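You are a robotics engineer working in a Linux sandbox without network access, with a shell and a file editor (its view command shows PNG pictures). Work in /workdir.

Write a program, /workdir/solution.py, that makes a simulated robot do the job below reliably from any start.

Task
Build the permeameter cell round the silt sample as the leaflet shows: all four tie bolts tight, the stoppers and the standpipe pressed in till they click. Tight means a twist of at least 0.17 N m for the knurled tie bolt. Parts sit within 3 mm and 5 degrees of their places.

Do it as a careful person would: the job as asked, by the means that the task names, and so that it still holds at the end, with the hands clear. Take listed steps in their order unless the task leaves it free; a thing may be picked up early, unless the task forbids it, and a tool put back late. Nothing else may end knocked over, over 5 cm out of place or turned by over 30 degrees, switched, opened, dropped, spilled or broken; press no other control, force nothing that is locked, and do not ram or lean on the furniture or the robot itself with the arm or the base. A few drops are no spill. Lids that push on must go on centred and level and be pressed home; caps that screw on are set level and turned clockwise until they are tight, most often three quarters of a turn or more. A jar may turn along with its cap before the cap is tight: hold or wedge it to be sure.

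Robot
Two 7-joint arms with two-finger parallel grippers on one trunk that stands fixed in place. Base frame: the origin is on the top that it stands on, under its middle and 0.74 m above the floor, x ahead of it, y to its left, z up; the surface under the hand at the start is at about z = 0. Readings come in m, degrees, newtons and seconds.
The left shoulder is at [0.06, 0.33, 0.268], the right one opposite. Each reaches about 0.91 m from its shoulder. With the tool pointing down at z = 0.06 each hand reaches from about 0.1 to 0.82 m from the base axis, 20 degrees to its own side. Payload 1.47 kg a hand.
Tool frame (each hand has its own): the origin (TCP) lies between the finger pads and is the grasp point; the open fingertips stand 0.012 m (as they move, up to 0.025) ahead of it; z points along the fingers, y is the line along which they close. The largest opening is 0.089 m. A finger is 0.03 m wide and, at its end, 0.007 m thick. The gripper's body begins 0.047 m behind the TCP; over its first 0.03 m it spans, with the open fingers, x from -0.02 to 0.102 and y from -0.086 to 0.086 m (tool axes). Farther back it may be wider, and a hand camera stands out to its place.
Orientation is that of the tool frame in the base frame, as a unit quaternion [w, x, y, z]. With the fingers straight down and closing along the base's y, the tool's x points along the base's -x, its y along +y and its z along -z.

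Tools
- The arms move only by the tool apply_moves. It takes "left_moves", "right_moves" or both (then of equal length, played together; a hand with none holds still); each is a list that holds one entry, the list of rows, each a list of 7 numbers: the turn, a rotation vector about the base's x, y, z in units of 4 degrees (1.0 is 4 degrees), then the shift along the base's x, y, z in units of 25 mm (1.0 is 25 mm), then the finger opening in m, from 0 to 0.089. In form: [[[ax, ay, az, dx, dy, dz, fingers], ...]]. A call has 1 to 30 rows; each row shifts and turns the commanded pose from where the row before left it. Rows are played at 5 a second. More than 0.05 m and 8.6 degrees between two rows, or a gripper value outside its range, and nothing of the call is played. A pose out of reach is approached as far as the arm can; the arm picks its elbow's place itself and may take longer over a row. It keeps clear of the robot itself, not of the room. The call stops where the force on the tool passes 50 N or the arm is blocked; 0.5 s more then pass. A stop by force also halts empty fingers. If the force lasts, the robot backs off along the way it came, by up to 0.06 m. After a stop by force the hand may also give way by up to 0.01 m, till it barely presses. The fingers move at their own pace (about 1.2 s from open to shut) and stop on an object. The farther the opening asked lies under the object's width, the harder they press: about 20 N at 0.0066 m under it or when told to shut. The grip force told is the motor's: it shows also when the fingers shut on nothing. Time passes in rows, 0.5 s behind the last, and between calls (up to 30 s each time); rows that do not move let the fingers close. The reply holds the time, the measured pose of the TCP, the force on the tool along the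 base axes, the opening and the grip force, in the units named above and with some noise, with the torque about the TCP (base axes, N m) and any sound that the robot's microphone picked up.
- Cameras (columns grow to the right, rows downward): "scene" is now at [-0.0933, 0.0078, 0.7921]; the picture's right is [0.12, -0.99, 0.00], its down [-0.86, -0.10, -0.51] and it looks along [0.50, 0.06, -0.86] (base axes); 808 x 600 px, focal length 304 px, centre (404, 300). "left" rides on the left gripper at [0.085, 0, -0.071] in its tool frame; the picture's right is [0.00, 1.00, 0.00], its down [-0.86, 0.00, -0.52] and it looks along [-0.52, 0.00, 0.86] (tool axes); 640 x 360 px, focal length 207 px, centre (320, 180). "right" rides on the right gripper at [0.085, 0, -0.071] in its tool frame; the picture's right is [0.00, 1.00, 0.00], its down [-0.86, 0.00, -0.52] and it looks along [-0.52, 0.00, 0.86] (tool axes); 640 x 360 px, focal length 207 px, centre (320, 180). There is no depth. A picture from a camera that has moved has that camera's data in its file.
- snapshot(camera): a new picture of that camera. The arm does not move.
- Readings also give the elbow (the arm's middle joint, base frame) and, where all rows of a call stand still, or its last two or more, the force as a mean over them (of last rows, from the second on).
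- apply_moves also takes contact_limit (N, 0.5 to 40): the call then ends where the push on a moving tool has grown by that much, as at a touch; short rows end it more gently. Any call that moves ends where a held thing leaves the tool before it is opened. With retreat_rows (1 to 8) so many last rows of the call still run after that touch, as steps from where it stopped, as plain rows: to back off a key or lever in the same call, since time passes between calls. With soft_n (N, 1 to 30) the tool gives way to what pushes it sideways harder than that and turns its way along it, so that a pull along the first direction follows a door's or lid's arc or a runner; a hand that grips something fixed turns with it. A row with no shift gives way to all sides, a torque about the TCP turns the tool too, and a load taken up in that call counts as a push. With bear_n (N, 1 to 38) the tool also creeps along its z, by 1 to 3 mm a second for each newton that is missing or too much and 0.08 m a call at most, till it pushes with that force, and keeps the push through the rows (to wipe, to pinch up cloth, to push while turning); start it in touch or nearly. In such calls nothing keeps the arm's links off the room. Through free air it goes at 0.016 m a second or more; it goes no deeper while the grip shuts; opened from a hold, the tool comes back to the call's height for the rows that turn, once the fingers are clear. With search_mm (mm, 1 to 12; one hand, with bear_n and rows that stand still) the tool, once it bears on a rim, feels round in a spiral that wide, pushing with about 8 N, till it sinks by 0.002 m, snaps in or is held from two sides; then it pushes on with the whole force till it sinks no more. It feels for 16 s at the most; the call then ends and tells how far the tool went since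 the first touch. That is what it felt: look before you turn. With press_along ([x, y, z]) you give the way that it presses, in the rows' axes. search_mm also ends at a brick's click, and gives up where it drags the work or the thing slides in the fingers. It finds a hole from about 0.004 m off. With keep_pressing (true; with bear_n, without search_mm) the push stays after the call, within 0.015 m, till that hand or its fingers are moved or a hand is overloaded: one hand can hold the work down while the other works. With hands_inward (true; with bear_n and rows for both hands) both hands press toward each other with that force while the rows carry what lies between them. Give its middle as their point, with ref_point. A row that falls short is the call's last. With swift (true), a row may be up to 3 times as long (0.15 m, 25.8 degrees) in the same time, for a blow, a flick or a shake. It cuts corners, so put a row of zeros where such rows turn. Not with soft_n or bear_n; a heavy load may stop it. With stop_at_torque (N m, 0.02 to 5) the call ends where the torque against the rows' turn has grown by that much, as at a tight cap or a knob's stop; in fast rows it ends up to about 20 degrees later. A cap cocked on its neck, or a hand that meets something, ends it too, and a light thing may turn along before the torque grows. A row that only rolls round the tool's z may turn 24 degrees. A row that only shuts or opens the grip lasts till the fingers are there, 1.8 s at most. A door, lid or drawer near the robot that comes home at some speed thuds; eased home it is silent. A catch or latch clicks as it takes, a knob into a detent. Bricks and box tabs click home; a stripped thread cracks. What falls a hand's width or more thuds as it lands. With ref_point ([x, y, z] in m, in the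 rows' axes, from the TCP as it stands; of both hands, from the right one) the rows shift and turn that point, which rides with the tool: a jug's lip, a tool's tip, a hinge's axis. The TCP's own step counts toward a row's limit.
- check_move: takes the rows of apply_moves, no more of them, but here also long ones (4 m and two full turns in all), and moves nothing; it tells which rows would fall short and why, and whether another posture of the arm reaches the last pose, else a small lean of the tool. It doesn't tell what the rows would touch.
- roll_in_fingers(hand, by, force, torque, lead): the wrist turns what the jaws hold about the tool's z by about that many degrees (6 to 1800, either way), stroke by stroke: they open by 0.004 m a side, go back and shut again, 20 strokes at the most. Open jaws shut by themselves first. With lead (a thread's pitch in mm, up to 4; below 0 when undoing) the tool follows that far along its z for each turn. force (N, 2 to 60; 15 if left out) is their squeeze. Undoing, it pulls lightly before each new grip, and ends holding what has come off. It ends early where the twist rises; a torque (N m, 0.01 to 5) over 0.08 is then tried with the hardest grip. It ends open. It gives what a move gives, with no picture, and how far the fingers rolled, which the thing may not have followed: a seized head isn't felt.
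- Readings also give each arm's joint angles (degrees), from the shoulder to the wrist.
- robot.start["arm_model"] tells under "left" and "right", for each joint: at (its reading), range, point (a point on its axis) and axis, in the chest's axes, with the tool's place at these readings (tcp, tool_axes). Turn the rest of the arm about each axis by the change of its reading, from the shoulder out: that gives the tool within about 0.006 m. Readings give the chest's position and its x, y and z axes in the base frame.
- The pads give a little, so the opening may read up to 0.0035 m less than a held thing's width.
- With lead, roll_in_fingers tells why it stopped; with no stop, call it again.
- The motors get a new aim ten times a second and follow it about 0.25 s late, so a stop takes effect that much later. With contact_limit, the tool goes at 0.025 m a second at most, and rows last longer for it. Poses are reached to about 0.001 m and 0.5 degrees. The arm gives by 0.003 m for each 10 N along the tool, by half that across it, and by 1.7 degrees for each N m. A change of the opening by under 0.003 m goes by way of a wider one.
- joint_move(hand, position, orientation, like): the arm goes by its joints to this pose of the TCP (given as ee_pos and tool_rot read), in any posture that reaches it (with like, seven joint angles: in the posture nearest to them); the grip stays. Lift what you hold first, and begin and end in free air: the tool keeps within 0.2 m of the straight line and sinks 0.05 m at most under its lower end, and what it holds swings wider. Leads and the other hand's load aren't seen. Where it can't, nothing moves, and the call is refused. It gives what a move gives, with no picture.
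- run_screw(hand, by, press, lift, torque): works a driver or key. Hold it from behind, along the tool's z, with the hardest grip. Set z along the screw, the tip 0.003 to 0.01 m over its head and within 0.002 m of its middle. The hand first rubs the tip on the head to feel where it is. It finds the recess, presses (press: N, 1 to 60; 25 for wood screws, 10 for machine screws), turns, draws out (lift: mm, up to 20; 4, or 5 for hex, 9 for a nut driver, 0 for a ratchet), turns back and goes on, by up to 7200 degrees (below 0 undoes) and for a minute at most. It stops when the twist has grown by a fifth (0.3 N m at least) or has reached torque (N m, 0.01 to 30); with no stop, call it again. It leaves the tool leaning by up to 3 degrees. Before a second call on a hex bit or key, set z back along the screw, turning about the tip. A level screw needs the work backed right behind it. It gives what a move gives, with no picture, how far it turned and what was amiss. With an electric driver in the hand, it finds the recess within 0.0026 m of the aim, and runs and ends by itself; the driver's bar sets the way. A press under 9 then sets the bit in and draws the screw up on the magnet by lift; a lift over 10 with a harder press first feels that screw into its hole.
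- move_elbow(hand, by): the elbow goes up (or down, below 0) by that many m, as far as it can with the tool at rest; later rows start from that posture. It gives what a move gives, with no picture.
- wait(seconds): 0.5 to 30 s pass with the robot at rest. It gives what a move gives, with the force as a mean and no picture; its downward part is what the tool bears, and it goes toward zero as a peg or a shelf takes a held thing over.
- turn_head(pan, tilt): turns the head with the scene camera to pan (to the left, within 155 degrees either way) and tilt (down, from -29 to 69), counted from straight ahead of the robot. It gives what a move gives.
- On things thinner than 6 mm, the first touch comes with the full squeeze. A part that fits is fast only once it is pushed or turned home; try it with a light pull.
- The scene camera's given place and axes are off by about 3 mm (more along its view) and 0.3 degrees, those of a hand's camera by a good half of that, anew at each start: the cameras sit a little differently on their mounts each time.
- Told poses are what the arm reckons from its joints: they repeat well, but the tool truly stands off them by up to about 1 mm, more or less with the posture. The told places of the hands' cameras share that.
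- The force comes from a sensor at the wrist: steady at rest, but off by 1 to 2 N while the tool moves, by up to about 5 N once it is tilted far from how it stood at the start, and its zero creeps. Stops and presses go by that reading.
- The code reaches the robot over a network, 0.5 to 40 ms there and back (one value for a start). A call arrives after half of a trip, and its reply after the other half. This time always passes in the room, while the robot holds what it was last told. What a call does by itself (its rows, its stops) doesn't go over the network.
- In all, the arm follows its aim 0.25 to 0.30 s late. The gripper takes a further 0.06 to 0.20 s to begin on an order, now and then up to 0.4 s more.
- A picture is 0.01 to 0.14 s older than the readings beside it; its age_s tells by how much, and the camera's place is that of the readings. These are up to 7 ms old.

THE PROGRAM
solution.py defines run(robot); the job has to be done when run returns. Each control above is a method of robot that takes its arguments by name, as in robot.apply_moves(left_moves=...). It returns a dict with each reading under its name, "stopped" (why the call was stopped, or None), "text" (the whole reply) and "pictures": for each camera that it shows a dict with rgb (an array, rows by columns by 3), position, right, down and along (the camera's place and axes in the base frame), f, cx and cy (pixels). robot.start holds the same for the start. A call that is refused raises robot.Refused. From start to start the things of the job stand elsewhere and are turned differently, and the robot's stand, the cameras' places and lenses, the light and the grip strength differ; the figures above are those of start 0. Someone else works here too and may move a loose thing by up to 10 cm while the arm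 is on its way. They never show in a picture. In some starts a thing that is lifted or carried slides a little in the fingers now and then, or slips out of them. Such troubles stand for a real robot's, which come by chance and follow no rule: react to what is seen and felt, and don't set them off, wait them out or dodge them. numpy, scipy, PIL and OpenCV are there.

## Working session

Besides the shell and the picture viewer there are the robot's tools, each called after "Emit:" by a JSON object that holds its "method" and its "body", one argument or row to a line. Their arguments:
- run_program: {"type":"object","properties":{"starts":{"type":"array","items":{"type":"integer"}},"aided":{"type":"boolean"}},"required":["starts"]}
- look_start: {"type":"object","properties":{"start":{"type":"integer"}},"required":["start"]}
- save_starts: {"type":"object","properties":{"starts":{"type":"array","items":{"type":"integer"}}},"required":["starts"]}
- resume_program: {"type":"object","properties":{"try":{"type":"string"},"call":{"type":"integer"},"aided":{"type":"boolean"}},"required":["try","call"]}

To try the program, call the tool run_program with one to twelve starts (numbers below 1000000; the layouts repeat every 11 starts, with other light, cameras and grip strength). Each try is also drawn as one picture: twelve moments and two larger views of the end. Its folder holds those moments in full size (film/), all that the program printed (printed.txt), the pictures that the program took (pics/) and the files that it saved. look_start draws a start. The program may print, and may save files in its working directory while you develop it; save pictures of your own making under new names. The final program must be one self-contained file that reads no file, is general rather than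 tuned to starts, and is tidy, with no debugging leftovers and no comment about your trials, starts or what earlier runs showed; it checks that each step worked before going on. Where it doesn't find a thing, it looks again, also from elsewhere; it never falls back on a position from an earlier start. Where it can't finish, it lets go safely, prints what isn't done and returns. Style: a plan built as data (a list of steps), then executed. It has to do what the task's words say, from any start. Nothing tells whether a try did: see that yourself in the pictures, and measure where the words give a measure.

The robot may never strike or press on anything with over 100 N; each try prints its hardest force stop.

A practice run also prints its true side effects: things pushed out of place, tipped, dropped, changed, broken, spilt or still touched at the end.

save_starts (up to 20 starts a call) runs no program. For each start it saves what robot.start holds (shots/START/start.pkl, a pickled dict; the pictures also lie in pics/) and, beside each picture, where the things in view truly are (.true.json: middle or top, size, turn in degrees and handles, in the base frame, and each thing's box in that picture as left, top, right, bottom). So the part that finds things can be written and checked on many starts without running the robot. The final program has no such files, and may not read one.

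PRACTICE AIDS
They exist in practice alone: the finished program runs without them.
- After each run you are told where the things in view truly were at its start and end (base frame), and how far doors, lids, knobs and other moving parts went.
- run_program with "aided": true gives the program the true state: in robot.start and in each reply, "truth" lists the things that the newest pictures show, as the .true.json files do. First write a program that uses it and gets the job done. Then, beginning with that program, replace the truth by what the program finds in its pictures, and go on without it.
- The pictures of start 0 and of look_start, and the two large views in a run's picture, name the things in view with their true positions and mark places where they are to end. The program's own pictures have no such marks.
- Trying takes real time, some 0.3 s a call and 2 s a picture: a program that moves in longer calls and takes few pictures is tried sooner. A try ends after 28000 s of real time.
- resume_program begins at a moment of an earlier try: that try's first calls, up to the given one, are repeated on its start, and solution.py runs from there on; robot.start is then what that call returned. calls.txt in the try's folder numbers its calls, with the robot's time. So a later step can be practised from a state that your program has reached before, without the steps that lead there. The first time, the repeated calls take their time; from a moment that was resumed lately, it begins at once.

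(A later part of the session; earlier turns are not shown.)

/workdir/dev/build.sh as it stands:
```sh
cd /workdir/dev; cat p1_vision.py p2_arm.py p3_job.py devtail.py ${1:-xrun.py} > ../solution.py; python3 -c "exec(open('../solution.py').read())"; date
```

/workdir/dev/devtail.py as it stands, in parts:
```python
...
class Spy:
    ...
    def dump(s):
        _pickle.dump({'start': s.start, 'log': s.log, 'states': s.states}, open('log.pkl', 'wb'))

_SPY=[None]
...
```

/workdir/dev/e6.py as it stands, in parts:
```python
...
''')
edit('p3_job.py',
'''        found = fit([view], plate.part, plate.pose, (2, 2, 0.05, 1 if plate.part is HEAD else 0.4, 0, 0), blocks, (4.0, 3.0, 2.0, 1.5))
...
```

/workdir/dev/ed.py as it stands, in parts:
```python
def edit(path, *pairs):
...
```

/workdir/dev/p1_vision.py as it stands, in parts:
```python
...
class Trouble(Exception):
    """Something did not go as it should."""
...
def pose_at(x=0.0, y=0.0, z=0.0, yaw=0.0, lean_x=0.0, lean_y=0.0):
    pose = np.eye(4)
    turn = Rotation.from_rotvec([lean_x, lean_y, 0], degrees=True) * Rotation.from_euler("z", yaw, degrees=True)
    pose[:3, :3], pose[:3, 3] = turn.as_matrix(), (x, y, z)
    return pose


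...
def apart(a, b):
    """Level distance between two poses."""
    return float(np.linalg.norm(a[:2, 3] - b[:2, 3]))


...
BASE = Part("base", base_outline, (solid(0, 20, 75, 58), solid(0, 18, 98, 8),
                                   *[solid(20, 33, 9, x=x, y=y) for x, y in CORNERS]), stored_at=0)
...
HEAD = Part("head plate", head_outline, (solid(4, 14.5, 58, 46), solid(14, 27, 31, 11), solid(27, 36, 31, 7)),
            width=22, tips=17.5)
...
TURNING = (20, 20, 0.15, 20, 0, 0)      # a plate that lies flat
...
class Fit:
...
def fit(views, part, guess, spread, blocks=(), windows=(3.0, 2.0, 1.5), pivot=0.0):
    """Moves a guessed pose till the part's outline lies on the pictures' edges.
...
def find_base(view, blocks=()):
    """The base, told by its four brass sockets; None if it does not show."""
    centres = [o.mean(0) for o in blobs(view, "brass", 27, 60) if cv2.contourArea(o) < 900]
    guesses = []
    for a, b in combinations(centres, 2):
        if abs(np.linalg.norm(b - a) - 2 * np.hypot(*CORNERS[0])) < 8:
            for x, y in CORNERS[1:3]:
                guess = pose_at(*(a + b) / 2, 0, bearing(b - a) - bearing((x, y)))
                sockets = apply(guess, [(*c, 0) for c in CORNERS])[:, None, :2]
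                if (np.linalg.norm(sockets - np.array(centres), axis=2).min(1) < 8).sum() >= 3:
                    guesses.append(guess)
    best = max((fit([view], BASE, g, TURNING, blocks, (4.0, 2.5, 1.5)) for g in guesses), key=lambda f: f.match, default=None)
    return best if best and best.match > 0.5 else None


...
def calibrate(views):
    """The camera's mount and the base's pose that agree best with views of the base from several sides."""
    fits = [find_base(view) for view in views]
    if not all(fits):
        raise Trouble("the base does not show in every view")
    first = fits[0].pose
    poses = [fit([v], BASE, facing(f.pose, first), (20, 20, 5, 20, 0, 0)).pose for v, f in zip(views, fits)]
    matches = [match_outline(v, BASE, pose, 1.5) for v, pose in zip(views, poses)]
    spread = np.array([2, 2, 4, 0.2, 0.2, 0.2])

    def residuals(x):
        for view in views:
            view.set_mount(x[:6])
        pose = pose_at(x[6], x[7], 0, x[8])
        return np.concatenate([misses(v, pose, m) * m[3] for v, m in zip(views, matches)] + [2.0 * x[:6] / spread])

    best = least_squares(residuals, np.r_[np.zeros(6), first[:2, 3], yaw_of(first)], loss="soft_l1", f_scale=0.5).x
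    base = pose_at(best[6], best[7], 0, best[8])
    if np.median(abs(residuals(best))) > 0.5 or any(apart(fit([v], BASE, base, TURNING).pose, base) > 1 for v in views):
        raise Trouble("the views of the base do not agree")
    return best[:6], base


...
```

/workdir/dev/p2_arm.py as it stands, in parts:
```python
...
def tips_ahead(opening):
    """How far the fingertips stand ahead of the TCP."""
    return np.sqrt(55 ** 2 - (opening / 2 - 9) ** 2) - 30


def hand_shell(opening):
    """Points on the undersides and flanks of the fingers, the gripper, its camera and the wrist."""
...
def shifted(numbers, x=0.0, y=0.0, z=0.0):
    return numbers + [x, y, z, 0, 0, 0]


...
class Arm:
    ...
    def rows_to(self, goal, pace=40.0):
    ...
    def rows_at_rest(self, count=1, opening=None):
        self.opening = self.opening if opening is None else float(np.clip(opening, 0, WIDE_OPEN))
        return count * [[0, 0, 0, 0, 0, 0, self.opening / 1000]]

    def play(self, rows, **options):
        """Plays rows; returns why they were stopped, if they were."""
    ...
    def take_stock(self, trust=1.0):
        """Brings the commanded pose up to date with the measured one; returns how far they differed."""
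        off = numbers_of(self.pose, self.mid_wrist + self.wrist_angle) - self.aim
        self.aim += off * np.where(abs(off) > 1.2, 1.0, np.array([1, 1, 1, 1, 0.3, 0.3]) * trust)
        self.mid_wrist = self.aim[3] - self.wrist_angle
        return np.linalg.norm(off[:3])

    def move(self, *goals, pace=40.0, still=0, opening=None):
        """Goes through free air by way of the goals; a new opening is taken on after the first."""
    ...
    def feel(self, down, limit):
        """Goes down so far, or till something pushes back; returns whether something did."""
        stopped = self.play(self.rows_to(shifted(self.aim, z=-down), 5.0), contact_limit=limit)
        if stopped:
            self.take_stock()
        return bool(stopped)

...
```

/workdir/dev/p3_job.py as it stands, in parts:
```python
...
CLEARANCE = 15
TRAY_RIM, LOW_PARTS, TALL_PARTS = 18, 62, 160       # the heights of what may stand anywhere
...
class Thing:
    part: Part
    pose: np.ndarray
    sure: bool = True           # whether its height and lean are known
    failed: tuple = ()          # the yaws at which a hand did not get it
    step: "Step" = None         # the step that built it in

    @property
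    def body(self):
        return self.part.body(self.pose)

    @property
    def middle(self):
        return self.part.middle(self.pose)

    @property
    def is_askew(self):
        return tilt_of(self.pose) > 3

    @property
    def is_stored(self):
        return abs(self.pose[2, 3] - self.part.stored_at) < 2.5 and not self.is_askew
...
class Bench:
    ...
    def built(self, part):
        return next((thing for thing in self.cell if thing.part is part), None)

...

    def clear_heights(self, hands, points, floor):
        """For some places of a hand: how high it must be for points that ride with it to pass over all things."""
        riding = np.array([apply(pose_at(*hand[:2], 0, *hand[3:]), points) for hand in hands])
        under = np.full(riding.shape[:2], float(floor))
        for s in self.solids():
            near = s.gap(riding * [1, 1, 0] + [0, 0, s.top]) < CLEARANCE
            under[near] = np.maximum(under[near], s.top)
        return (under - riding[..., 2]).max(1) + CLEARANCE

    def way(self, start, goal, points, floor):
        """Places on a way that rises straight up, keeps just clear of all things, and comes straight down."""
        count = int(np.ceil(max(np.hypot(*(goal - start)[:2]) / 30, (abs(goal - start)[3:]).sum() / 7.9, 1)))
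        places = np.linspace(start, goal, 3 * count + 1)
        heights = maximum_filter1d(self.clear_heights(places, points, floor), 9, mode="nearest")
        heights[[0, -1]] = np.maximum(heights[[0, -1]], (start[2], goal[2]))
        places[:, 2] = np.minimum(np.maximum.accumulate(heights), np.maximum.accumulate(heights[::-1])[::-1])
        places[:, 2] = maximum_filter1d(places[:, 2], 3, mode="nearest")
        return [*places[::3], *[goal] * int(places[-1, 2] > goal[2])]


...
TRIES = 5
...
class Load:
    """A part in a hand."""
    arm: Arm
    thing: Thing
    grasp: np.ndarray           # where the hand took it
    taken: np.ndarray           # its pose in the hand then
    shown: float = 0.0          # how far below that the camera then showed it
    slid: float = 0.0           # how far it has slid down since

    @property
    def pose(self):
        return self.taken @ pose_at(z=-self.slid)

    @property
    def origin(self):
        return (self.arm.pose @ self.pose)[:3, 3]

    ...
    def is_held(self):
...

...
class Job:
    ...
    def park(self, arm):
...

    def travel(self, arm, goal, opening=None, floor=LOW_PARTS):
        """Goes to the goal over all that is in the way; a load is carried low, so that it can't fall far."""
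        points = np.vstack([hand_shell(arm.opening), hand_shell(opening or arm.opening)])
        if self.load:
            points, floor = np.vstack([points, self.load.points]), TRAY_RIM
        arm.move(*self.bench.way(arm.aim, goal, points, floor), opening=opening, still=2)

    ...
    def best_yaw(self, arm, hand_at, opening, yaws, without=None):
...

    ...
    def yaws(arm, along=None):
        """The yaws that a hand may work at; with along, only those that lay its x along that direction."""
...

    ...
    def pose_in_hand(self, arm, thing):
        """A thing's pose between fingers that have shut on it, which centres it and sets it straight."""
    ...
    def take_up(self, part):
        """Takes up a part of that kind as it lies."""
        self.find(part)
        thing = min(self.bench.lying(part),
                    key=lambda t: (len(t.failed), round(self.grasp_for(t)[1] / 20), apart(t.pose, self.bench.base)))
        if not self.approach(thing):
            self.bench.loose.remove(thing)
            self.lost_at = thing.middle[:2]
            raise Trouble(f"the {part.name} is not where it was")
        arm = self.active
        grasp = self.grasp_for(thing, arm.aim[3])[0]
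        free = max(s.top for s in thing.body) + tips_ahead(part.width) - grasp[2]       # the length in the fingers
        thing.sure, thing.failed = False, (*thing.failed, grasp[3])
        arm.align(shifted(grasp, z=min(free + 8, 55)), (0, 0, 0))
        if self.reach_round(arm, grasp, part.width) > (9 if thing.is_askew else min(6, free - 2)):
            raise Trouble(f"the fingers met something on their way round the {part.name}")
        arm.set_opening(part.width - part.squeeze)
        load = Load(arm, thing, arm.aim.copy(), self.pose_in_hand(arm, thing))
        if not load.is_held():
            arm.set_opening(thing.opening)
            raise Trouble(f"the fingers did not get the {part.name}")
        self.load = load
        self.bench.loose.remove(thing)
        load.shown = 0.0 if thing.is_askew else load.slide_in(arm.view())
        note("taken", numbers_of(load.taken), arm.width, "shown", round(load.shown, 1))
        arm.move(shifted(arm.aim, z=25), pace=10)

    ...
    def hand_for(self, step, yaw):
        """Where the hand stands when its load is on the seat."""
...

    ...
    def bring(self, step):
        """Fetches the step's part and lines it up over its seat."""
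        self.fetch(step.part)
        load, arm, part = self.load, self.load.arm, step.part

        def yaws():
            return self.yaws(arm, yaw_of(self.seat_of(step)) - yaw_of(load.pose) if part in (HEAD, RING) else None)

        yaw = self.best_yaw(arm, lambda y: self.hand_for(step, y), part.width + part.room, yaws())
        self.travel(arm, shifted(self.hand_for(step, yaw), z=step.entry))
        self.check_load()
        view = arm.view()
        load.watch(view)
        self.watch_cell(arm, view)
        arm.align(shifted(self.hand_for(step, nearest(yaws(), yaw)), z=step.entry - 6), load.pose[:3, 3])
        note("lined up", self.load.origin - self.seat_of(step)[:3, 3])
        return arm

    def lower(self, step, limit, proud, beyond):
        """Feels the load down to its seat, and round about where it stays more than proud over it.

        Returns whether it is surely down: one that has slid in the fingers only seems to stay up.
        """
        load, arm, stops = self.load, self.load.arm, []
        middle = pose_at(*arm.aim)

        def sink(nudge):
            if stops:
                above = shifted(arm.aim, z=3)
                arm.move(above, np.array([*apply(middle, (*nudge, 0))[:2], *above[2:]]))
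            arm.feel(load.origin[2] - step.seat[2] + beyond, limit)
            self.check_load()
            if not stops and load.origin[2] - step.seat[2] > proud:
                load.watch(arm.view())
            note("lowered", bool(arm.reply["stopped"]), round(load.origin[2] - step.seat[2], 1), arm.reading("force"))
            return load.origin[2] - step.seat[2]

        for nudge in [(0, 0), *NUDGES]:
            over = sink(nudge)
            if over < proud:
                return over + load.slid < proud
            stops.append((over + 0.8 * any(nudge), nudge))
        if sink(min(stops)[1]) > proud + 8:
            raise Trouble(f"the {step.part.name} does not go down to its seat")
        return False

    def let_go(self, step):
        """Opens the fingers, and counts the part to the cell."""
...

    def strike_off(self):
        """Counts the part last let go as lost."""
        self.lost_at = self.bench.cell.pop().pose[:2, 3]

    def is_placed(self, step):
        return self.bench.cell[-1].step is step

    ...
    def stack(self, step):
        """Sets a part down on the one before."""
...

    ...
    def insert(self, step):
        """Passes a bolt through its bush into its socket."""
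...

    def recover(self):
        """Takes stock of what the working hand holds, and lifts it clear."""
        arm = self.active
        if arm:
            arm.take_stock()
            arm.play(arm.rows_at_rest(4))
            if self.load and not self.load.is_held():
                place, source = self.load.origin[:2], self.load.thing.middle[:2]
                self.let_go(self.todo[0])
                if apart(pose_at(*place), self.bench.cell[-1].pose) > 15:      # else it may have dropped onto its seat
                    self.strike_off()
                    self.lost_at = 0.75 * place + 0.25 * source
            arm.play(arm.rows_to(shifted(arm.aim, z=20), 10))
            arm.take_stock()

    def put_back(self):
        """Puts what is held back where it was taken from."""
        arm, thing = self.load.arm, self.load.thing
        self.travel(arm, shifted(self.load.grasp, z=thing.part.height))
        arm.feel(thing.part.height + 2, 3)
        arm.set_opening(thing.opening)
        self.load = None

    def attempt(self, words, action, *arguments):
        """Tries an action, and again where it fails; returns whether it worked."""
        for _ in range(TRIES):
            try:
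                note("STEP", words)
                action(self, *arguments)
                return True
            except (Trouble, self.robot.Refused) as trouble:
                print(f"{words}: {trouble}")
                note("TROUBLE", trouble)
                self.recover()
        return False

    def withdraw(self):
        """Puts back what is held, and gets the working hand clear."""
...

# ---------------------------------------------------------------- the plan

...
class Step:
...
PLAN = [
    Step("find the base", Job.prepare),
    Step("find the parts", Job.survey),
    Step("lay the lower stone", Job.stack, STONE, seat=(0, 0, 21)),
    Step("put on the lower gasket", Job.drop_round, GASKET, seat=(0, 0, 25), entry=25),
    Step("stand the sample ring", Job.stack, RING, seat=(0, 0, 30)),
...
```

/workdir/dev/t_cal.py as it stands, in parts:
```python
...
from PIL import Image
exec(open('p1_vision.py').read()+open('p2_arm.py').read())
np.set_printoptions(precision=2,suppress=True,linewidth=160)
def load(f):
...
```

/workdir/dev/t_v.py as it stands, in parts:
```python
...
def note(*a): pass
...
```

```bash
cd /workdir/dev; python - <<'E'
from ed import edit
edit('p1_vision.py','return best if best and best.match > 0.5 else None','return best if best and best.match > 0.4 else None',
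 'np.median(abs(residuals(best))) > 0.5 or any(apart(fit([v], BASE, base, TURNING).pose, base) > 1 for v in views)',
 'np.median(abs(residuals(best))) > 1 or any(apart(fit([v], BASE, base, TURNING).pose, base) > 1 for v in views)')
edit('p3_job.py',
'def clear_heights(self, hands, points, floor):','def clear_heights(self, hands, points, floor, extra):',
'np.maximum(under[near], s.top)','np.maximum(under[near], s.top + extra)',
'''    def way(self, start, goal, points, floor):
        """Places on a way that rises straight up, keeps just clear of all things, and comes straight down."""''',
'''    def way(self, start, goal, points, floor, extra):
        """Places on a way that rises straight up, keeps clear of all things by an extra, and comes straight down."""''',
'self.clear_heights(places, points, floor), 9','self.clear_heights(places, points, floor, extra), 9',
'''    taken: np.ndarray           # its pose in the hand then
''','''    taken: np.ndarray           # its pose in the hand then
    gripped: float              # the length of it that then lay between the fingers
''',
'''    @property
    def righting_lean(self):''','''    @property
    def sag(self):
        """The extra clearance that it needs, should it slide as far as the fingers can still hold it."""
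        return max(0.0, self.gripped - self.slid + 4 - CLEARANCE)

    @property
    def righting_lean(self):''',
'''        points = np.vstack([hand_shell(arm.opening), hand_shell(opening or arm.opening)])
        if self.load:
            points, floor = np.vstack([points, self.load.points]), TRAY_RIM
        arm.move(*self.bench.way(arm.aim, goal, points, floor), opening=opening, still=2)''',
'''        points, extra = np.vstack([hand_shell(arm.opening), hand_shell(opening or arm.opening)]), 0.0
        if self.load:
            points, floor, extra = np.vstack([points, self.load.points]), TRAY_RIM, self.load.sag
        arm.move(*self.bench.way(arm.aim, goal, points, floor, extra), opening=opening, still=2)''',
'''        free = max(s.top for s in thing.body) + tips_ahead(part.width) - grasp[2]       # the length in the fingers
''','''        gripped = max(s.top for s in thing.body) + tips_ahead(part.width) - grasp[2]
''',
'min(free + 8, 55)','min(gripped + 8, 55)','min(6, free - 2)','min(6, gripped - 2)',
'self.pose_in_hand(arm, thing))\n','self.pose_in_hand(arm, thing), gripped)\n',
'shifted(self.hand_for(step, yaw), z=step.entry))','shifted(self.hand_for(step, yaw), z=step.entry + load.sag))',
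'z=step.entry - 6), load.pose','z=step.entry + load.sag - 6), load.pose',
'arm.feel(load.origin[2] - step.seat[2] + beyond, limit)','arm.feel(load.origin[2] - step.seat[2] + beyond + load.slid * (beyond > 0), limit)',
'> proud + 8:','> proud + max(8, load.gripped):',
('''    def strike_off(self):''','''    def is_placed(self'''),
'''    def strike_off(self, place=None):
        """Counts the part last let go as lost, at its seat or at a place; it may have knocked the open stack."""
        seat = self.bench.cell.pop().pose[:2, 3]
        self.lost_at = seat if place is None else place
        if np.linalg.norm(self.lost_at - seat) < 150 and self.bench.cell[-1].step and not self.bench.built(HEAD):
            self.todo.insert(0, Step("check the stack", Job.check_stack))

''',
('''    def recover(self):''','''    def put_back(self):'''),
'''    def recover(self, step):
        """Takes stock of what the working hand holds, and lifts it clear."""
        arm = self.active
        if arm:
            arm.take_stock()
            arm.play(arm.rows_at_rest(4))
            if self.load and not self.load.is_held():
                place, source = self.load.origin[:2], self.load.thing.middle[:2]
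                self.let_go(step)
                if apart(pose_at(*place), self.bench.cell[-1].pose) > 15:      # else it may have dropped onto its seat
                    self.strike_off(0.75 * place + 0.25 * source)
            arm.play(arm.rows_to(shifted(arm.aim, z=20), 10))
            arm.take_stock()

    def check_stack(self, step):
        """Has the step of the stack's top part checked again, unless something is felt to lie on that."""
        arm, top = self.active, self.bench.cell[-1]

        def hand_at(yaw):
            return np.array([*top.pose[:2, 3], top.pose[2, 3] + top.part.height + tips_ahead(top.part.feeler), yaw, 0, 0])

        hand = hand_at(self.best_yaw(arm, hand_at, top.part.feeler, self.yaws(arm), top))
        self.travel(arm, shifted(hand, z=70), top.part.feeler)
        if not arm.feel(66, 2.5):
            self.todo.insert(1, top.step)

''',
('''    def attempt(self, words''','''# ---------------------------------------------------------------- the plan'''),
'''    def withdraw(self, step):
        """Puts back what is held, and gets the working hand clear."""
        if self.load:
            self.put_back()
        if self.active:
            self.park(self.active)

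    def work_off(self):
        """Takes the steps to do in their order, till none is left or one has failed too often."""
        failures = Counter()
        while self.todo and failures[step := self.todo[0]] < TRIES:
            try:
                note("STEP", step.words)
                step.action(self, step)
                self.todo.remove(step)
            except (Trouble, self.robot.Refused) as trouble:
                print(f"{step.words}: {trouble}")
                note("TROUBLE", trouble)
                failures[step] += 1
                self.recover(step)

    def carry_out(self):
        self.work_off()
        left, self.todo = self.todo, [Step("withdraw", Job.withdraw)]
        self.work_off()
        print("Not done: " + ", ".join(step.words for step in left) if left else "The cell is built.")


''')
E
cat ed.py; sed -n '/def strike_off/,/def looks_seated/p;/when things go wrong/,/the plan/p' p3_job.py
```

```text
def edit(path, *pairs):
    s=open(path).read()
    for a,b in zip(pairs[::2],pairs[1::2]):
        if isinstance(a,tuple):
            assert s.count(a[0])==1,(s.count(a[0]),a[0]); i=s.index(a[0]); j=s.index(a[1],i); s=s[:i]+b+s[j:]
        else:
            assert s.count(a)==1,(s.count(a),a); s=s.replace(a,b)
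    open(path,'w').write(s)
    def strike_off(self, place=None):
        """Counts the part last let go as lost, at its seat or at a place; it may have knocked the open stack."""
        seat = self.bench.cell.pop().pose[:2, 3]
        self.lost_at = seat if place is None else place
        if np.linalg.norm(self.lost_at - seat) < 150 and self.bench.cell[-1].step and not self.bench.built(HEAD):
            self.todo.insert(0, Step("check the stack", Job.check_stack))

    def is_placed(self, step):
        return self.bench.cell[-1].step is step

    def looks_seated(self, thing):
    # ---- when things go wrong

    def recover(self, step):
        """Takes stock of what the working hand holds, and lifts it clear."""
        arm = self.active
        if arm:
            arm.take_stock()
            arm.play(arm.rows_at_rest(4))
            if self.load and not self.load.is_held():
                place, source = self.load.origin[:2], self.load.thing.middle[:2]
                self.let_go(step)
                if apart(pose_at(*place), self.bench.cell[-1].pose) > 15:      # else it may have dropped onto its seat
                    self.strike_off(0.75 * place + 0.25 * source)
            arm.play(arm.rows_to(shifted(arm.aim, z=20), 10))
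            arm.take_stock()

    def check_stack(self, step):
        """Has the step of the stack's top part checked again, unless something is felt to lie on that."""
        arm, top = self.active, self.bench.cell[-1]

        def hand_at(yaw):
            return np.array([*top.pose[:2, 3], top.pose[2, 3] + top.part.height + tips_ahead(top.part.feeler), yaw, 0, 0])

        hand = hand_at(self.best_yaw(arm, hand_at, top.part.feeler, self.yaws(arm), top))
        self.travel(arm, shifted(hand, z=70), top.part.feeler)
        if not arm.feel(66, 2.5):
            self.todo.insert(1, top.step)

    def put_back(self):
        """Puts what is held back where it was taken from."""
        arm, thing = self.load.arm, self.load.thing
        self.travel(arm, shifted(self.load.grasp, z=thing.part.height))
        arm.feel(thing.part.height + 2, 3)
        arm.set_opening(thing.opening)
        self.load = None

    def withdraw(self, step):
        """Puts back what is held, and gets the working hand clear."""
        if self.load:
            self.put_back()
        if self.active:
            self.park(self.active)

    def work_off(self):
        """Takes the steps to do in their order, till none is left or one has failed too often."""
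        failures = Counter()
        while self.todo and failures[step := self.todo[0]] < TRIES:
            try:
                note("STEP", step.words)
                step.action(self, step)
                self.todo.remove(step)
            except (Trouble, self.robot.Refused) as trouble:
                print(f"{step.words}: {trouble}")
                note("TROUBLE", trouble)
                failures[step] += 1
                self.recover(step)

    def carry_out(self):
        self.work_off()
        left, self.todo = self.todo, [Step("withdraw", Job.withdraw)]
        self.work_off()
        print("Not done: " + ", ".join(step.words for step in left) if left else "The cell is built.")


# ---------------------------------------------------------------- the plan
```

```bash
cd /workdir/dev; python - <<'E'
from ed import edit
edit('p3_job.py','            if self.load and not self.load.is_held():\n                place','            if step.part and self.load and not self.load.is_held():\n                place')
E
cat > x11.py <<'E'

class Tester(Job):
    cheat=0.0
    def grasp_for(self,thing,near=None):
        hand,cost=Job.grasp_for(self,thing,near)
        if near is not None and not thing.is_askew and self.todo[0] not in self.slides:
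            self.slides.append(self.todo[0]); g=max(s.top for s in thing.body)+tips_ahead(thing.part.width)-hand[2]
            if g>12 and self.rng.random()<0.5:
                self.cheat=self.rng.uniform(0.5*g,g-5); hand=shifted(hand,z=self.cheat); note('FORCED SLIDE',round(self.cheat,1))
        return hand,cost
    def take_up(self,part):
        self.cheat=0.0
        Job.take_up(self,part)
        if self.cheat:
            l=self.load; l.taken=l.taken@pose_at(z=self.cheat); l.gripped+=self.cheat; l.shown=0.0; l.grasp=shifted(l.grasp,z=-self.cheat)
    def travel(self, arm, goal, opening=None, floor=LOW_PARTS):
        step=self.todo[0] if self.todo else None
        if self.load and not self.load.thing.is_askew and step not in self.tried and step in PLAN[5:10]:
            self.tried.append(step)
            if not self.cheat and self.rng.random()<0.45:
                pts=np.vstack([hand_shell(arm.opening),self.load.points])
                rows=[r for g in self.bench.way(arm.aim,goal,pts,TRAY_RIM,self.load.sag) for r in arm.rows_to(g)]
                left=np.array([np.linalg.norm(25*np.sum(np.array(rows)[k:,3:5],0)) for k in range(len(rows))])
                k=max(0,int(np.argmax(left<self.rng.uniform(25,90)))-2); rows=rows[:k+4]; w=step.part.width+12
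                for r in rows[k:]: r[6]=w/1000
                arm.opening=w; arm.play(rows); note('FORCED DROP',step.part.name,k)
                raise Trouble('forced drop')
        return Job.travel(self,arm,goal,opening,floor)
def run(robot):
    spy=_SPY[0]=Spy(robot); job=Tester(spy); job.tried=[]; job.slides=[]
    job.rng=np.random.default_rng(int(np.asarray(robot.start['pictures']['scene']['rgb']).sum())%2**31)
    try: job.carry_out()
    finally: spy.dump()
E
sh build.sh x11.py; cat brief.sh
```

```text
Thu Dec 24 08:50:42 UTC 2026
grep -E "STEP|PIN|TROUBLE|set right|look for|joint|leant|placed|probed|FORCED" $1/trace.txt | sed -e 's/np.float64//g; s/np.float32//g; s/array//g; s/  */ /g' | cut -c1-${2:-210}
```

Emit:
{"method": "run_program", "body": {
  "starts": [2000,2006,67,68,69,70,71,72],
  "aided": true
}}

```text
start 2000: the program ran to its end; ended at 424 s after 248 calls; force stops 0; side effects: none; picture: runs/027_start2000/film.png
truly, at the start (base frame, m): permeameter base middle [0.415, -0.042, 0.017], turned 72.0 degrees; porous stone middle [0.586, -0.263, 0.011], turned 93.0 degrees; rubber gasket middle [0.508, -0.267, 0.015], turned 93.0 degrees; sample ring middle [0.426, -0.271, 0.032], turned 93.0 degrees; porous stone middle [0.591, -0.367, 0.011], turned 93.0 degrees; rubber gasket middle [0.513, -0.371, 0.015], turned 93.0 degrees; cell spring middle [0.431, -0.375, 0.021], turned 93.0 degrees; cell collar middle [0.35, -0.326, 0.026], turned 93.0 degrees; cell head plate middle [0.57, 0.205, 0.023], turned 90.0 degrees; bolt bush middle [0.481, 0.124, 0.013], turned 90.0 degrees; bolt bush middle [0.48, 0.178, 0.013], turned 90.0 degrees; bolt bush middle [0.48, 0.232, 0.013], turned 90.0 degrees; bolt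 bush middle [0.48, 0.286, 0.013], turned 90.0 degrees; knurled tie bolt middle [0.347, 0.123, 0.078], turned 90.0 degrees; knurled tie bolt middle [0.346, 0.177, 0.078], turned 90.0 degrees; knurled tie bolt middle [0.346, 0.231, 0.078], turned 90.0 degrees
truly, at the end (base frame, m): permeameter base middle [0.415, -0.042, 0.017], turned 72.0 degrees; rubber gasket middle [0.412, -0.051, 0.028], turned 58.0 degrees; sample ring middle [0.411, -0.05, 0.058], turned 71.0 degrees; porous stone middle [0.412, -0.05, 0.088], turned -153.0 degrees; rubber gasket middle [0.412, -0.051, 0.089], turned 5.0 degrees; cell spring middle [0.417, -0.151, 0.017], turned 82.0 degrees; cell collar middle [0.35, -0.326, 0.026], turned 93.0 degrees; cell head plate middle [0.57, 0.205, 0.023], turned 90.0 degrees; bolt bush middle [0.481, 0.124, 0.013], turned 90.0 degrees; bolt bush middle [0.48, 0.178, 0.013], turned 90.0 degrees; bolt bush middle [0.48, 0.232, 0.013], turned 90.0 degrees; bolt bush middle [0.48, 0.286, 0.013], turned 90.0 degrees; knurled tie bolt middle [0.347, 0.123, 0.078], turned 90.0 degrees; knurled tie bolt middle [0.346, 0.177, 0.078], turned 90.0 degrees; knurled tie bolt middle [0.346, 0.231, 0.078], turned 90.0 degrees; knurled tie bolt middle [0.346, 0.285, 0.078], turned 90.0 degrees
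lay the upper stone: forced drop
lay the upper stone: the porous stone is not on its seat
stand the spring: forced drop
stand the spring: the cell spring is not on its seat
stand the spring: the fingers met something on their way round the cell spring
stand the spring: the fingers met something on their way round the cell spring
stand the spring: the fingers met something on their way round the cell spring
Not done: stand the spring, put on the collar, put on the head plate, set in bush 1, set in bush 2, set in bush 3, set in bush 4, put in bolt 1, start bolt 1, put in bolt 2, start bolt 2, put in bolt 3, start bolt 3, put in bolt 4, start bolt 4, snug bolt 1, snug bolt 2, snug bolt 3, snug bolt 4, draw down bolt 1, draw down bolt 2, draw down bolt 3, draw down bolt 4, tighten the bolts, press in stopper 1, press in stopper 2, press in the standpipe

start 2006: the program ran to its end; ended at 313 s after 169 calls; force stops 0; side effects: cell leaflet is still touched; picture: runs/027_start2006/film.png
truly, at the start (base frame, m): permeameter base middle [0.405, -0.064, 0.017], turned 85.0 degrees; porous stone middle [0.588, -0.244, 0.011], turned 91.0 degrees; rubber gasket middle [0.51, -0.246, 0.015], turned 91.0 degrees; sample ring middle [0.428, -0.248, 0.032], turned 91.0 degrees; porous stone middle [0.591, -0.348, 0.011], turned 91.0 degrees; rubber gasket middle [0.513, -0.35, 0.015], turned 91.0 degrees; cell spring middle [0.431, -0.352, 0.021], turned 91.0 degrees; cell collar middle [0.352, -0.302, 0.026], turned 91.0 degrees; cell head plate middle [0.585, 0.193, 0.023], turned 90.0 degrees; bolt bush middle [0.495, 0.112, 0.013], turned 90.0 degrees; bolt bush middle [0.495, 0.166, 0.013], turned 90.0 degrees; bolt bush middle [0.494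, 0.22, 0.013], turned 90.0 degrees; bolt bush middle [0.494, 0.274, 0.013], turned 90.0 degrees; knurled tie bolt middle [0.361, 0.111, 0.078], turned 90.0 degrees; knurled tie bolt middle [0.361, 0.165, 0.078], turned 90.0 degrees; knurled tie bolt middle [0.36, 0.219, 0.078], turned 90.0 degrees
truly, at the end (base frame, m): permeameter base middle [0.405, -0.064, 0.017], turned 85.0 degrees; rubber gasket middle [0.404, -0.075, 0.028], turned -80.0 degrees; sample ring middle [0.404, -0.073, 0.058], turned 84.0 degrees; porous stone middle [0.496, -0.142, 0.007], turned 48.0 degrees; rubber gasket middle [0.513, -0.35, 0.015], turned 91.0 degrees; cell spring middle [0.431, -0.352, 0.021], turned 91.0 degrees; cell collar middle [0.352, -0.302, 0.026], turned 91.0 degrees; cell head plate middle [0.585, 0.193, 0.023], turned 90.0 degrees; bolt bush middle [0.495, 0.112, 0.013], turned 90.0 degrees; bolt bush middle [0.495, 0.166, 0.013], turned 90.0 degrees; bolt bush middle [0.494, 0.22, 0.013], turned 90.0 degrees; bolt bush middle [0.494, 0.274, 0.013], turned 90.0 degrees; knurled tie bolt middle [0.361, 0.111, 0.078], turned 90.0 degrees; knurled tie bolt middle [0.361, 0.165, 0.078], turned 90.0 degrees; knurled tie bolt middle [0.36, 0.219, 0.078], turned 90.0 degrees; knurled tie bolt middle [0.36, 0.273, 0.078], turned 90.0 degrees
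lay the upper stone: forced drop
lay the upper stone: the porous stone is not on its seat
lay the upper stone: the fingers met something on their way round the porous stone
lay the upper stone: the fingers met something on their way round the porous stone
lay the upper stone: the fingers met something on their way round the porous stone
Not done: lay the upper stone, put on the upper gasket, stand the spring, put on the collar, put on the head plate, set in bush 1, set in bush 2, set in bush 3, set in bush 4, put in bolt 1, start bolt 1, put in bolt 2, start bolt 2, put in bolt 3, start bolt 3, put in bolt 4, start bolt 4, snug bolt 1, snug bolt 2, snug bolt 3, snug bolt 4, draw down bolt 1, draw down bolt 2, draw down bolt 3, draw down bolt 4, tighten the bolts, press in stopper 1, press in stopper 2, press in the standpipe

start 67: the program ran to its end; ended at 474 s after 280 calls; force stops 0; side effects: cell collar is still touched; picture: runs/027_start67/film.png
truly, at the start (base frame, m): permeameter base middle [0.515, -0.032, 0.017], turned 64.0 degrees; porous stone middle [0.594, -0.262, 0.011], turned 87.0 degrees; rubber gasket middle [0.516, -0.258, 0.015], turned 87.0 degrees; sample ring middle [0.434, -0.254, 0.032], turned 87.0 degrees; porous stone middle [0.589, -0.366, 0.011], turned 87.0 degrees; rubber gasket middle [0.511, -0.362, 0.015], turned 87.0 degrees; cell spring middle [0.429, -0.358, 0.021], turned 87.0 degrees; cell collar middle [0.354, -0.302, 0.026], turned 87.0 degrees; cell head plate middle [0.575, 0.238, 0.023], turned 88.0 degrees; bolt bush middle [0.483, 0.16, 0.013], turned 88.0 degrees; bolt bush middle [0.484, 0.214, 0.013], turned 88.0 degrees; bolt bush middle [0.486, 0.268, 0.013], turned 88.0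 degrees; bolt bush middle [0.488, 0.322, 0.013], turned 88.0 degrees; knurled tie bolt middle [0.349, 0.165, 0.078], turned 88.0 degrees; knurled tie bolt middle [0.35, 0.219, 0.078], turned 88.0 degrees; knurled tie bolt middle [0.352, 0.272, 0.078], turned 88.0 degrees
truly, at the end (base frame, m): permeameter base middle [0.515, -0.032, 0.017], turned 64.0 degrees; rubber gasket middle [0.51, -0.041, 0.028], turned 50.0 degrees; sample ring middle [0.51, -0.04, 0.058], turned 63.0 degrees; porous stone middle [0.51, -0.041, 0.088], turned 87.0 degrees; rubber gasket middle [0.51, -0.041, 0.089], turned 6.0 degrees; cell spring middle [0.479, -0.372, 0.294], turned 90.0 degrees; cell collar middle [0.47, -0.372, 0.301], turned 91.0 degrees; cell head plate middle [0.513, 0.062, 0.034], turned 86.0 degrees; bolt bush middle [0.483, 0.16, 0.013], turned 88.0 degrees; bolt bush middle [0.484, 0.214, 0.013], turned 88.0 degrees; bolt bush middle [0.486, 0.268, 0.013], turned 88.0 degrees; bolt bush middle [0.488, 0.322, 0.013], turned 88.0 degrees; knurled tie bolt middle [0.349, 0.165, 0.078], turned 88.0 degrees; knurled tie bolt middle [0.35, 0.219, 0.078], turned 88.0 degrees; knurled tie bolt middle [0.352, 0.273, 0.078], turned 88.0 degrees; knurled tie bolt middle [0.354, 0.327, 0.078], turned 88.0 degrees
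put on the head plate: forced drop
put on the head plate: the head plate is not on its seat
put on the collar: the cell collar is not on its seat
stand the spring: the cell spring is not on its seat
stand the spring: the fingers met something on their way round the cell spring
stand the spring: the cell spring is not where it was
stand the spring: the fingers met something on their way round the cell spring
stand the spring: the cell spring is not where it was
Not done: stand the spring, put on the collar, put on the head plate, set in bush 1, set in bush 2, set in bush 3, set in bush 4, put in bolt 1, start bolt 1, put in bolt 2, start bolt 2, put in bolt 3, start bolt 3, put in bolt 4, start bolt 4, snug bolt 1, snug bolt 2, snug bolt 3, snug bolt 4, draw down bolt 1, draw down bolt 2, draw down bolt 3, draw down bolt 4, tighten the bolts, press in stopper 1, press in stopper 2, press in the standpipe

start 68: the program ran to its end; ended at 689 s after 387 calls; force stops 0; side effects: none; picture: runs/027_start68/film.png
truly, at the start (base frame, m): permeameter base middle [0.511, -0.05, 0.017], turned 60.0 degrees; porous stone middle [0.595, -0.308, 0.011], turned 84.0 degrees; rubber gasket middle [0.518, -0.299, 0.015], turned 84.0 degrees; sample ring middle [0.436, -0.29, 0.032], turned 84.0 degrees; porous stone middle [0.584, -0.411, 0.011], turned 84.0 degrees; rubber gasket middle [0.506, -0.403, 0.015], turned 84.0 degrees; cell spring middle [0.425, -0.394, 0.021], turned 84.0 degrees; cell collar middle [0.353, -0.334, 0.026], turned 84.0 degrees; cell head plate middle [0.575, 0.259, 0.023], turned 84.0 degrees; bolt bush middle [0.477, 0.188, 0.013], turned 84.0 degrees; bolt bush middle [0.483, 0.241, 0.013], turned 84.0 degrees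; bolt bush middle [0.488, 0.295, 0.013], turned 84.0 degrees; bolt bush middle [0.494, 0.349, 0.013], turned 84.0 degrees; knurled tie bolt middle [0.344, 0.201, 0.078], turned 84.0 degrees; knurled tie bolt middle [0.35, 0.255, 0.078], turned 84.0 degrees; knurled tie bolt middle [0.355, 0.309, 0.078], turned 84.0 degrees
truly, at the end (base frame, m): permeameter base middle [0.511, -0.05, 0.017], turned 60.0 degrees; rubber gasket middle [0.506, -0.059, 0.028], turned -31.0 degrees; sample ring middle [0.505, -0.059, 0.058], turned 60.0 degrees; porous stone middle [0.504, -0.06, 0.088], turned 84.0 degrees; rubber gasket middle [0.504, -0.06, 0.089], turned -77.0 degrees; cell spring middle [0.445, -0.162, 0.017], turned 161.0 degrees; cell collar middle [0.449, -0.164, 0.022], turned 71.0 degrees; cell head plate middle [0.529, 0.047, 0.031], turned 72.0 degrees; bolt bush middle [0.477, 0.188, 0.013], turned 84.0 degrees; bolt bush middle [0.483, 0.241, 0.013], turned 84.0 degrees; bolt bush middle [0.488, 0.295, 0.013], turned 84.0 degrees; bolt bush middle [0.494, 0.349, 0.013], turned 84.0 degrees; knurled tie bolt middle [0.344, 0.201, 0.078], turned 84.0 degrees; knurled tie bolt middle [0.35, 0.255, 0.078], turned 84.0 degrees; knurled tie bolt middle [0.355, 0.309, 0.078], turned 84.0 degrees; knurled tie bolt middle [0.361, 0.363, 0.078], turned 84.0 degrees
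lay the upper stone: forced drop
put on the upper gasket: forced drop
put on the upper gasket: the rubber gasket is not on its seat
put on the collar: forced drop
put on the collar: the cell collar is not on its seat
put on the head plate: forced drop
put on the head plate: the head plate is not on its seat
put on the collar: the cell collar is not on its seat
stand the spring: the cell spring is not on its seat
stand the spring: the fingers met something on their way round the cell spring
stand the spring: the fingers met something on their way round the cell spring
stand the spring: the fingers met something on their way round the cell spring
stand the spring: the fingers met something on their way round the cell spring
Not done: stand the spring, put on the collar, put on the head plate, set in bush 1, set in bush 2, set in bush 3, set in bush 4, put in bolt 1, start bolt 1, put in bolt 2, start bolt 2, put in bolt 3, start bolt 3, put in bolt 4, start bolt 4, snug bolt 1, snug bolt 2, snug bolt 3, snug bolt 4, draw down bolt 1, draw down bolt 2, draw down bolt 3, draw down bolt 4, tighten the bolts, press in stopper 1, press in stopper 2, press in the standpipe

start 69: the program ran to its end; ended at 822 s after 447 calls; force stops 0; side effects: none; picture: runs/027_start69/film.png
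truly, at the start (base frame, m): permeameter base middle [0.468, 0.097, 0.017], turned 86.0 degrees; porous stone middle [0.593, -0.153, 0.011], turned 87.0 degrees; rubber gasket middle [0.515, -0.149, 0.015], turned 87.0 degrees; sample ring middle [0.433, -0.144, 0.032], turned 87.0 degrees; porous stone middle [0.587, -0.257, 0.011], turned 87.0 degrees; rubber gasket middle [0.509, -0.253, 0.015], turned 87.0 degrees; cell spring middle [0.427, -0.248, 0.021], turned 87.0 degrees; cell collar middle [0.352, -0.192, 0.026], turned 87.0 degrees; cell head plate middle [0.569, 0.345, 0.023], turned 90.0 degrees; bolt bush middle [0.48, 0.264, 0.013], turned 90.0 degrees; bolt bush middle [0.479, 0.318, 0.013], turned 90.0 degrees; bolt bush middle [0.479, 0.372, 0.013], turned 90.0 degrees; bolt bush middle [0.479, 0.426, 0.013], turned 90.0 degrees; knurled tie bolt middle [0.346, 0.264, 0.078], turned 90.0 degrees; knurled tie bolt middle [0.345, 0.318, 0.078], turned 90.0 degrees; knurled tie bolt middle [0.345, 0.372, 0.078], turned 90.0 degrees
truly, at the end (base frame, m): permeameter base middle [0.468, 0.097, 0.017], turned 86.0 degrees; rubber gasket middle [0.467, 0.086, 0.028], turned -84.0 degrees; sample ring middle [0.467, 0.087, 0.058], turned 85.0 degrees; porous stone middle [0.467, 0.086, 0.088], turned 85.0 degrees; rubber gasket middle [0.466, 0.086, 0.089], turned -10.0 degrees; cell spring middle [0.467, 0.086, 0.112], turned -128.0 degrees; cell collar middle [0.482, -0.019, 0.028], turned -91.0 degrees; cell head plate middle [0.519, 0.171, 0.035], turned -93.0 degrees; bolt bush middle [0.48, 0.267, 0.013], turned 91.0 degrees; bolt bush middle [0.479, 0.321, 0.013], turned 90.0 degrees; bolt bush middle [0.479, 0.375, 0.013], turned 90.0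 degrees; bolt bush middle [0.478, 0.429, 0.013], turned 90.0 degrees; knurled tie bolt middle [0.346, 0.266, 0.078], turned 91.0 degrees; knurled tie bolt middle [0.345, 0.32, 0.078], turned 91.0 degrees; knurled tie bolt middle [0.345, 0.374, 0.078], turned 91.0 degrees; knurled tie bolt middle [0.344, 0.428, 0.078], turned 90.0 degrees
put on the upper gasket: forced drop
put on the upper gasket: the rubber gasket is not on its seat
put on the head plate: the fingers did not get the head plate
put on the head plate: forced drop
put on the head plate: the head plate is not on its seat
put on the collar: the cell collar is not on its seat
stand the spring: the cell spring is not on its seat
put on the collar: the fingers met something on their way round the cell collar
put on the collar: the fingers met something on their way round the cell collar
put on the collar: the fingers did not get the cell collar
put on the collar: the fingers met something on their way round the cell collar
Not done: put on the collar, put on the head plate, set in bush 1, set in bush 2, set in bush 3, set in bush 4, put in bolt 1, start bolt 1, put in bolt 2, start bolt 2, put in bolt 3, start bolt 3, put in bolt 4, start bolt 4, snug bolt 1, snug bolt 2, snug bolt 3, snug bolt 4, draw down bolt 1, draw down bolt 2, draw down bolt 3, draw down bolt 4, tighten the bolts, press in stopper 1, press in stopper 2, press in the standpipe

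start 70: the program ran to its end; ended at 340 s after 193 calls; force stops 0; side effects: none; picture: runs/027_start70/film.png
truly, at the start (base frame, m): permeameter base middle [0.405, -0.064, 0.017], turned 85.0 degrees; porous stone middle [0.588, -0.244, 0.011], turned 91.0 degrees; rubber gasket middle [0.51, -0.246, 0.015], turned 91.0 degrees; sample ring middle [0.428, -0.248, 0.032], turned 91.0 degrees; porous stone middle [0.591, -0.348, 0.011], turned 91.0 degrees; rubber gasket middle [0.513, -0.35, 0.015], turned 91.0 degrees; cell spring middle [0.431, -0.352, 0.021], turned 91.0 degrees; cell collar middle [0.352, -0.302, 0.026], turned 91.0 degrees; cell head plate middle [0.585, 0.193, 0.023], turned 90.0 degrees; bolt bush middle [0.495, 0.112, 0.013], turned 90.0 degrees; bolt bush middle [0.495, 0.166, 0.013], turned 90.0 degrees; bolt bush middle [0.494, 0.22, 0.013], turned 90.0 degrees; bolt bush middle [0.494, 0.274, 0.013], turned 90.0 degrees; knurled tie bolt middle [0.361, 0.111, 0.078], turned 90.0 degrees; knurled tie bolt middle [0.361, 0.165, 0.078], turned 90.0 degrees; knurled tie bolt middle [0.36, 0.219, 0.078], turned 90.0 degrees
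truly, at the end (base frame, m): permeameter base middle [0.405, -0.064, 0.017], turned 85.0 degrees; rubber gasket middle [0.403, -0.075, 0.028], turned 75.0 degrees; sample ring middle [0.402, -0.076, 0.058], turned 80.0 degrees; porous stone middle [0.492, -0.147, 0.007], turned 72.0 degrees; rubber gasket middle [0.445, -0.183, 0.013], turned 41.0 degrees; cell spring middle [0.377, -0.383, 0.021], turned 104.0 degrees; cell collar middle [0.351, -0.302, 0.026], turned 91.0 degrees; cell head plate middle [0.585, 0.193, 0.023], turned 90.0 degrees; bolt bush middle [0.495, 0.112, 0.013], turned 90.0 degrees; bolt bush middle [0.495, 0.166, 0.013], turned 90.0 degrees; bolt bush middle [0.494, 0.22, 0.013], turned 90.0 degrees; bolt bush middle [0.494, 0.274, 0.013], turned 90.0 degrees; knurled tie bolt middle [0.361, 0.111, 0.078], turned 90.0 degrees; knurled tie bolt middle [0.361, 0.165, 0.078], turned 90.0 degrees; knurled tie bolt middle [0.36, 0.219, 0.078], turned 90.0 degrees; knurled tie bolt middle [0.36, 0.273, 0.078], turned 90.0 degrees
lay the upper stone: forced drop
put on the upper gasket: forced drop
put on the upper gasket: the rubber gasket is not on its seat
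put on the upper gasket: the fingers met something on their way round the rubber gasket
put on the upper gasket: the fingers met something on their way round the rubber gasket
put on the upper gasket: the fingers met something on their way round the rubber gasket
Not done: put on the upper gasket, stand the spring, put on the collar, put on the head plate, set in bush 1, set in bush 2, set in bush 3, set in bush 4, put in bolt 1, start bolt 1, put in bolt 2, start bolt 2, put in bolt 3, start bolt 3, put in bolt 4, start bolt 4, snug bolt 1, snug bolt 2, snug bolt 3, snug bolt 4, draw down bolt 1, draw down bolt 2, draw down bolt 3, draw down bolt 4, tighten the bolts, press in stopper 1, press in stopper 2, press in the standpipe

start 71: the program ran to its end; ended at 352 s after 189 calls; force stops 0; side effects: none; picture: runs/027_start71/film.png
truly, at the start (base frame, m): permeameter base middle [0.473, 0.179, 0.017], turned 102.0 degrees; porous stone middle [0.577, -0.027, 0.011], turned 91.0 degrees; rubber gasket middle [0.499, -0.028, 0.015], turned 91.0 degrees; sample ring middle [0.417, -0.029, 0.032], turned 91.0 degrees; porous stone middle [0.578, -0.131, 0.011], turned 91.0 degrees; rubber gasket middle [0.5, -0.132, 0.015], turned 91.0 degrees; cell spring middle [0.418, -0.133, 0.021], turned 91.0 degrees; cell collar middle [0.339, -0.082, 0.026], turned 91.0 degrees; cell head plate middle [0.567, 0.419, 0.023], turned 91.0 degrees; bolt bush middle [0.478, 0.336, 0.013], turned 91.0 degrees; bolt bush middle [0.477, 0.39, 0.013], turned 91.0 degrees; knurled tie bolt middle [0.344, 0.334, 0.078], turned 91.0 degrees; knurled tie bolt middle [0.343, 0.388, 0.078], turned 91.0 degrees; knurled tie bolt middle [0.342, 0.442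, 0.078], turned 91.0 degrees; knurled tie bolt middle [0.341, 0.496, 0.078], turned 91.0 degrees; tie bolt tray middle [0.463, 0.417, 0.063], turned 91.0 degrees
truly, at the end (base frame, m): permeameter base middle [0.473, 0.179, 0.017], turned 102.0 degrees; rubber gasket middle [0.475, 0.169, 0.028], turned -75.0 degrees; sample ring middle [0.475, 0.169, 0.058], turned 101.0 degrees; porous stone middle [0.475, 0.17, 0.088], turned 83.0 degrees; rubber gasket middle [0.486, 0.071, 0.014], turned 9.0 degrees; cell spring middle [0.418, -0.133, 0.021], turned 91.0 degrees; cell collar middle [0.339, -0.082, 0.026], turned 91.0 degrees; cell head plate middle [0.567, 0.419, 0.023], turned 91.0 degrees; bolt bush middle [0.478, 0.336, 0.013], turned 91.0 degrees; bolt bush middle [0.477, 0.39, 0.013], turned 91.0 degrees; bolt bush middle [0.476, 0.444, 0.013], turned 91.0 degrees; bolt bush middle [0.475, 0.498, 0.013], turned 91.0 degrees; knurled tie bolt middle [0.344, 0.334, 0.078], turned 91.0 degrees; knurled tie bolt middle [0.343, 0.388, 0.078], turned 91.0 degrees; knurled tie bolt middle [0.342, 0.442, 0.078], turned 91.0 degrees; knurled tie bolt middle [0.341, 0.496, 0.078], turned 91.0 degrees
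put on the upper gasket: forced drop
put on the upper gasket: the fingers met something on their way round the rubber gasket
put on the upper gasket: the fingers met something on their way round the rubber gasket
put on the upper gasket: the fingers did not get the rubber gasket
put on the upper gasket: the fingers met something on their way round the rubber gasket
Not done: put on the upper gasket, stand the spring, put on the collar, put on the head plate, set in bush 1, set in bush 2, set in bush 3, set in bush 4, put in bolt 1, start bolt 1, put in bolt 2, start bolt 2, put in bolt 3, start bolt 3, put in bolt 4, start bolt 4, snug bolt 1, snug bolt 2, snug bolt 3, snug bolt 4, draw down bolt 1, draw down bolt 2, draw down bolt 3, draw down bolt 4, tighten the bolts, press in stopper 1, press in stopper 2, press in the standpipe

start 72: the program ran to its end; ended at 432 s after 255 calls; force stops 0; side effects: none; picture: runs/027_start72/film.png
truly, at the start (base frame, m): permeameter base middle [0.492, 0.055, 0.017], turned 57.0 degrees; porous stone middle [0.598, -0.169, 0.011], turned 89.0 degrees; rubber gasket middle [0.52, -0.168, 0.015], turned 89.0 degrees; sample ring middle [0.438, -0.167, 0.032], turned 89.0 degrees; porous stone middle [0.596, -0.273, 0.011], turned 89.0 degrees; rubber gasket middle [0.518, -0.272, 0.015], turned 89.0 degrees; cell spring middle [0.436, -0.271, 0.021], turned 89.0 degrees; cell collar middle [0.359, -0.217, 0.026], turned 89.0 degrees; cell head plate middle [0.576, 0.367, 0.023], turned 86.0 degrees; bolt bush middle [0.481, 0.293, 0.013], turned 86.0 degrees; bolt bush middle [0.484, 0.347, 0.013], turned 86.0 degrees; bolt bush middle [0.488, 0.401, 0.013], turned 86.0 degrees; bolt bush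 middle [0.492, 0.454, 0.013], turned 86.0 degrees; knurled tie bolt middle [0.347, 0.302, 0.078], turned 86.0 degrees; knurled tie bolt middle [0.351, 0.356, 0.078], turned 86.0 degrees; knurled tie bolt middle [0.354, 0.41, 0.078], turned 86.0 degrees
truly, at the end (base frame, m): permeameter base middle [0.492, 0.055, 0.017], turned 57.0 degrees; rubber gasket middle [0.485, 0.046, 0.028], turned 70.0 degrees; sample ring middle [0.485, 0.046, 0.058], turned 57.0 degrees; porous stone middle [0.485, 0.045, 0.088], turned 88.0 degrees; rubber gasket middle [0.518, -0.054, 0.014], turned 22.0 degrees; cell spring middle [0.485, 0.045, 0.112], turned 83.0 degrees; cell collar middle [0.486, 0.044, 0.108], turned 88.0 degrees; cell head plate middle [0.576, 0.367, 0.023], turned 86.0 degrees; bolt bush middle [0.481, 0.293, 0.013], turned 86.0 degrees; bolt bush middle [0.484, 0.347, 0.013], turned 86.0 degrees; bolt bush middle [0.488, 0.401, 0.013], turned 86.0 degrees; bolt bush middle [0.492, 0.454, 0.013], turned 86.0 degrees; knurled tie bolt middle [0.347, 0.302, 0.078], turned 86.0 degrees; knurled tie bolt middle [0.351, 0.356, 0.078], turned 86.0 degrees; knurled tie bolt middle [0.354, 0.41, 0.078], turned 86.0 degrees; knurled tie bolt middle [0.358, 0.464, 0.078], turned 86.0 degrees
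put on the upper gasket: forced drop
put on the collar: the cell collar is not on its seat
put on the collar: the fingers did not get the cell collar
put on the collar: the fingers did not get the cell collar
put on the collar: the fingers did not get the cell collar
put on the collar: the fingers did not get the cell collar
Not done: put on the collar, put on the head plate, set in bush 1, set in bush 2, set in bush 3, set in bush 4, put in bolt 1, start bolt 1, put in bolt 2, start bolt 2, put in bolt 3, start bolt 3, put in bolt 4, start bolt 4, snug bolt 1, snug bolt 2, snug bolt 3, snug bolt 4, draw down bolt 1, draw down bolt 2, draw down bolt 3, draw down bolt 4, tighten the bolts, press in stopper 1, press in stopper 2, press in the standpipe
```

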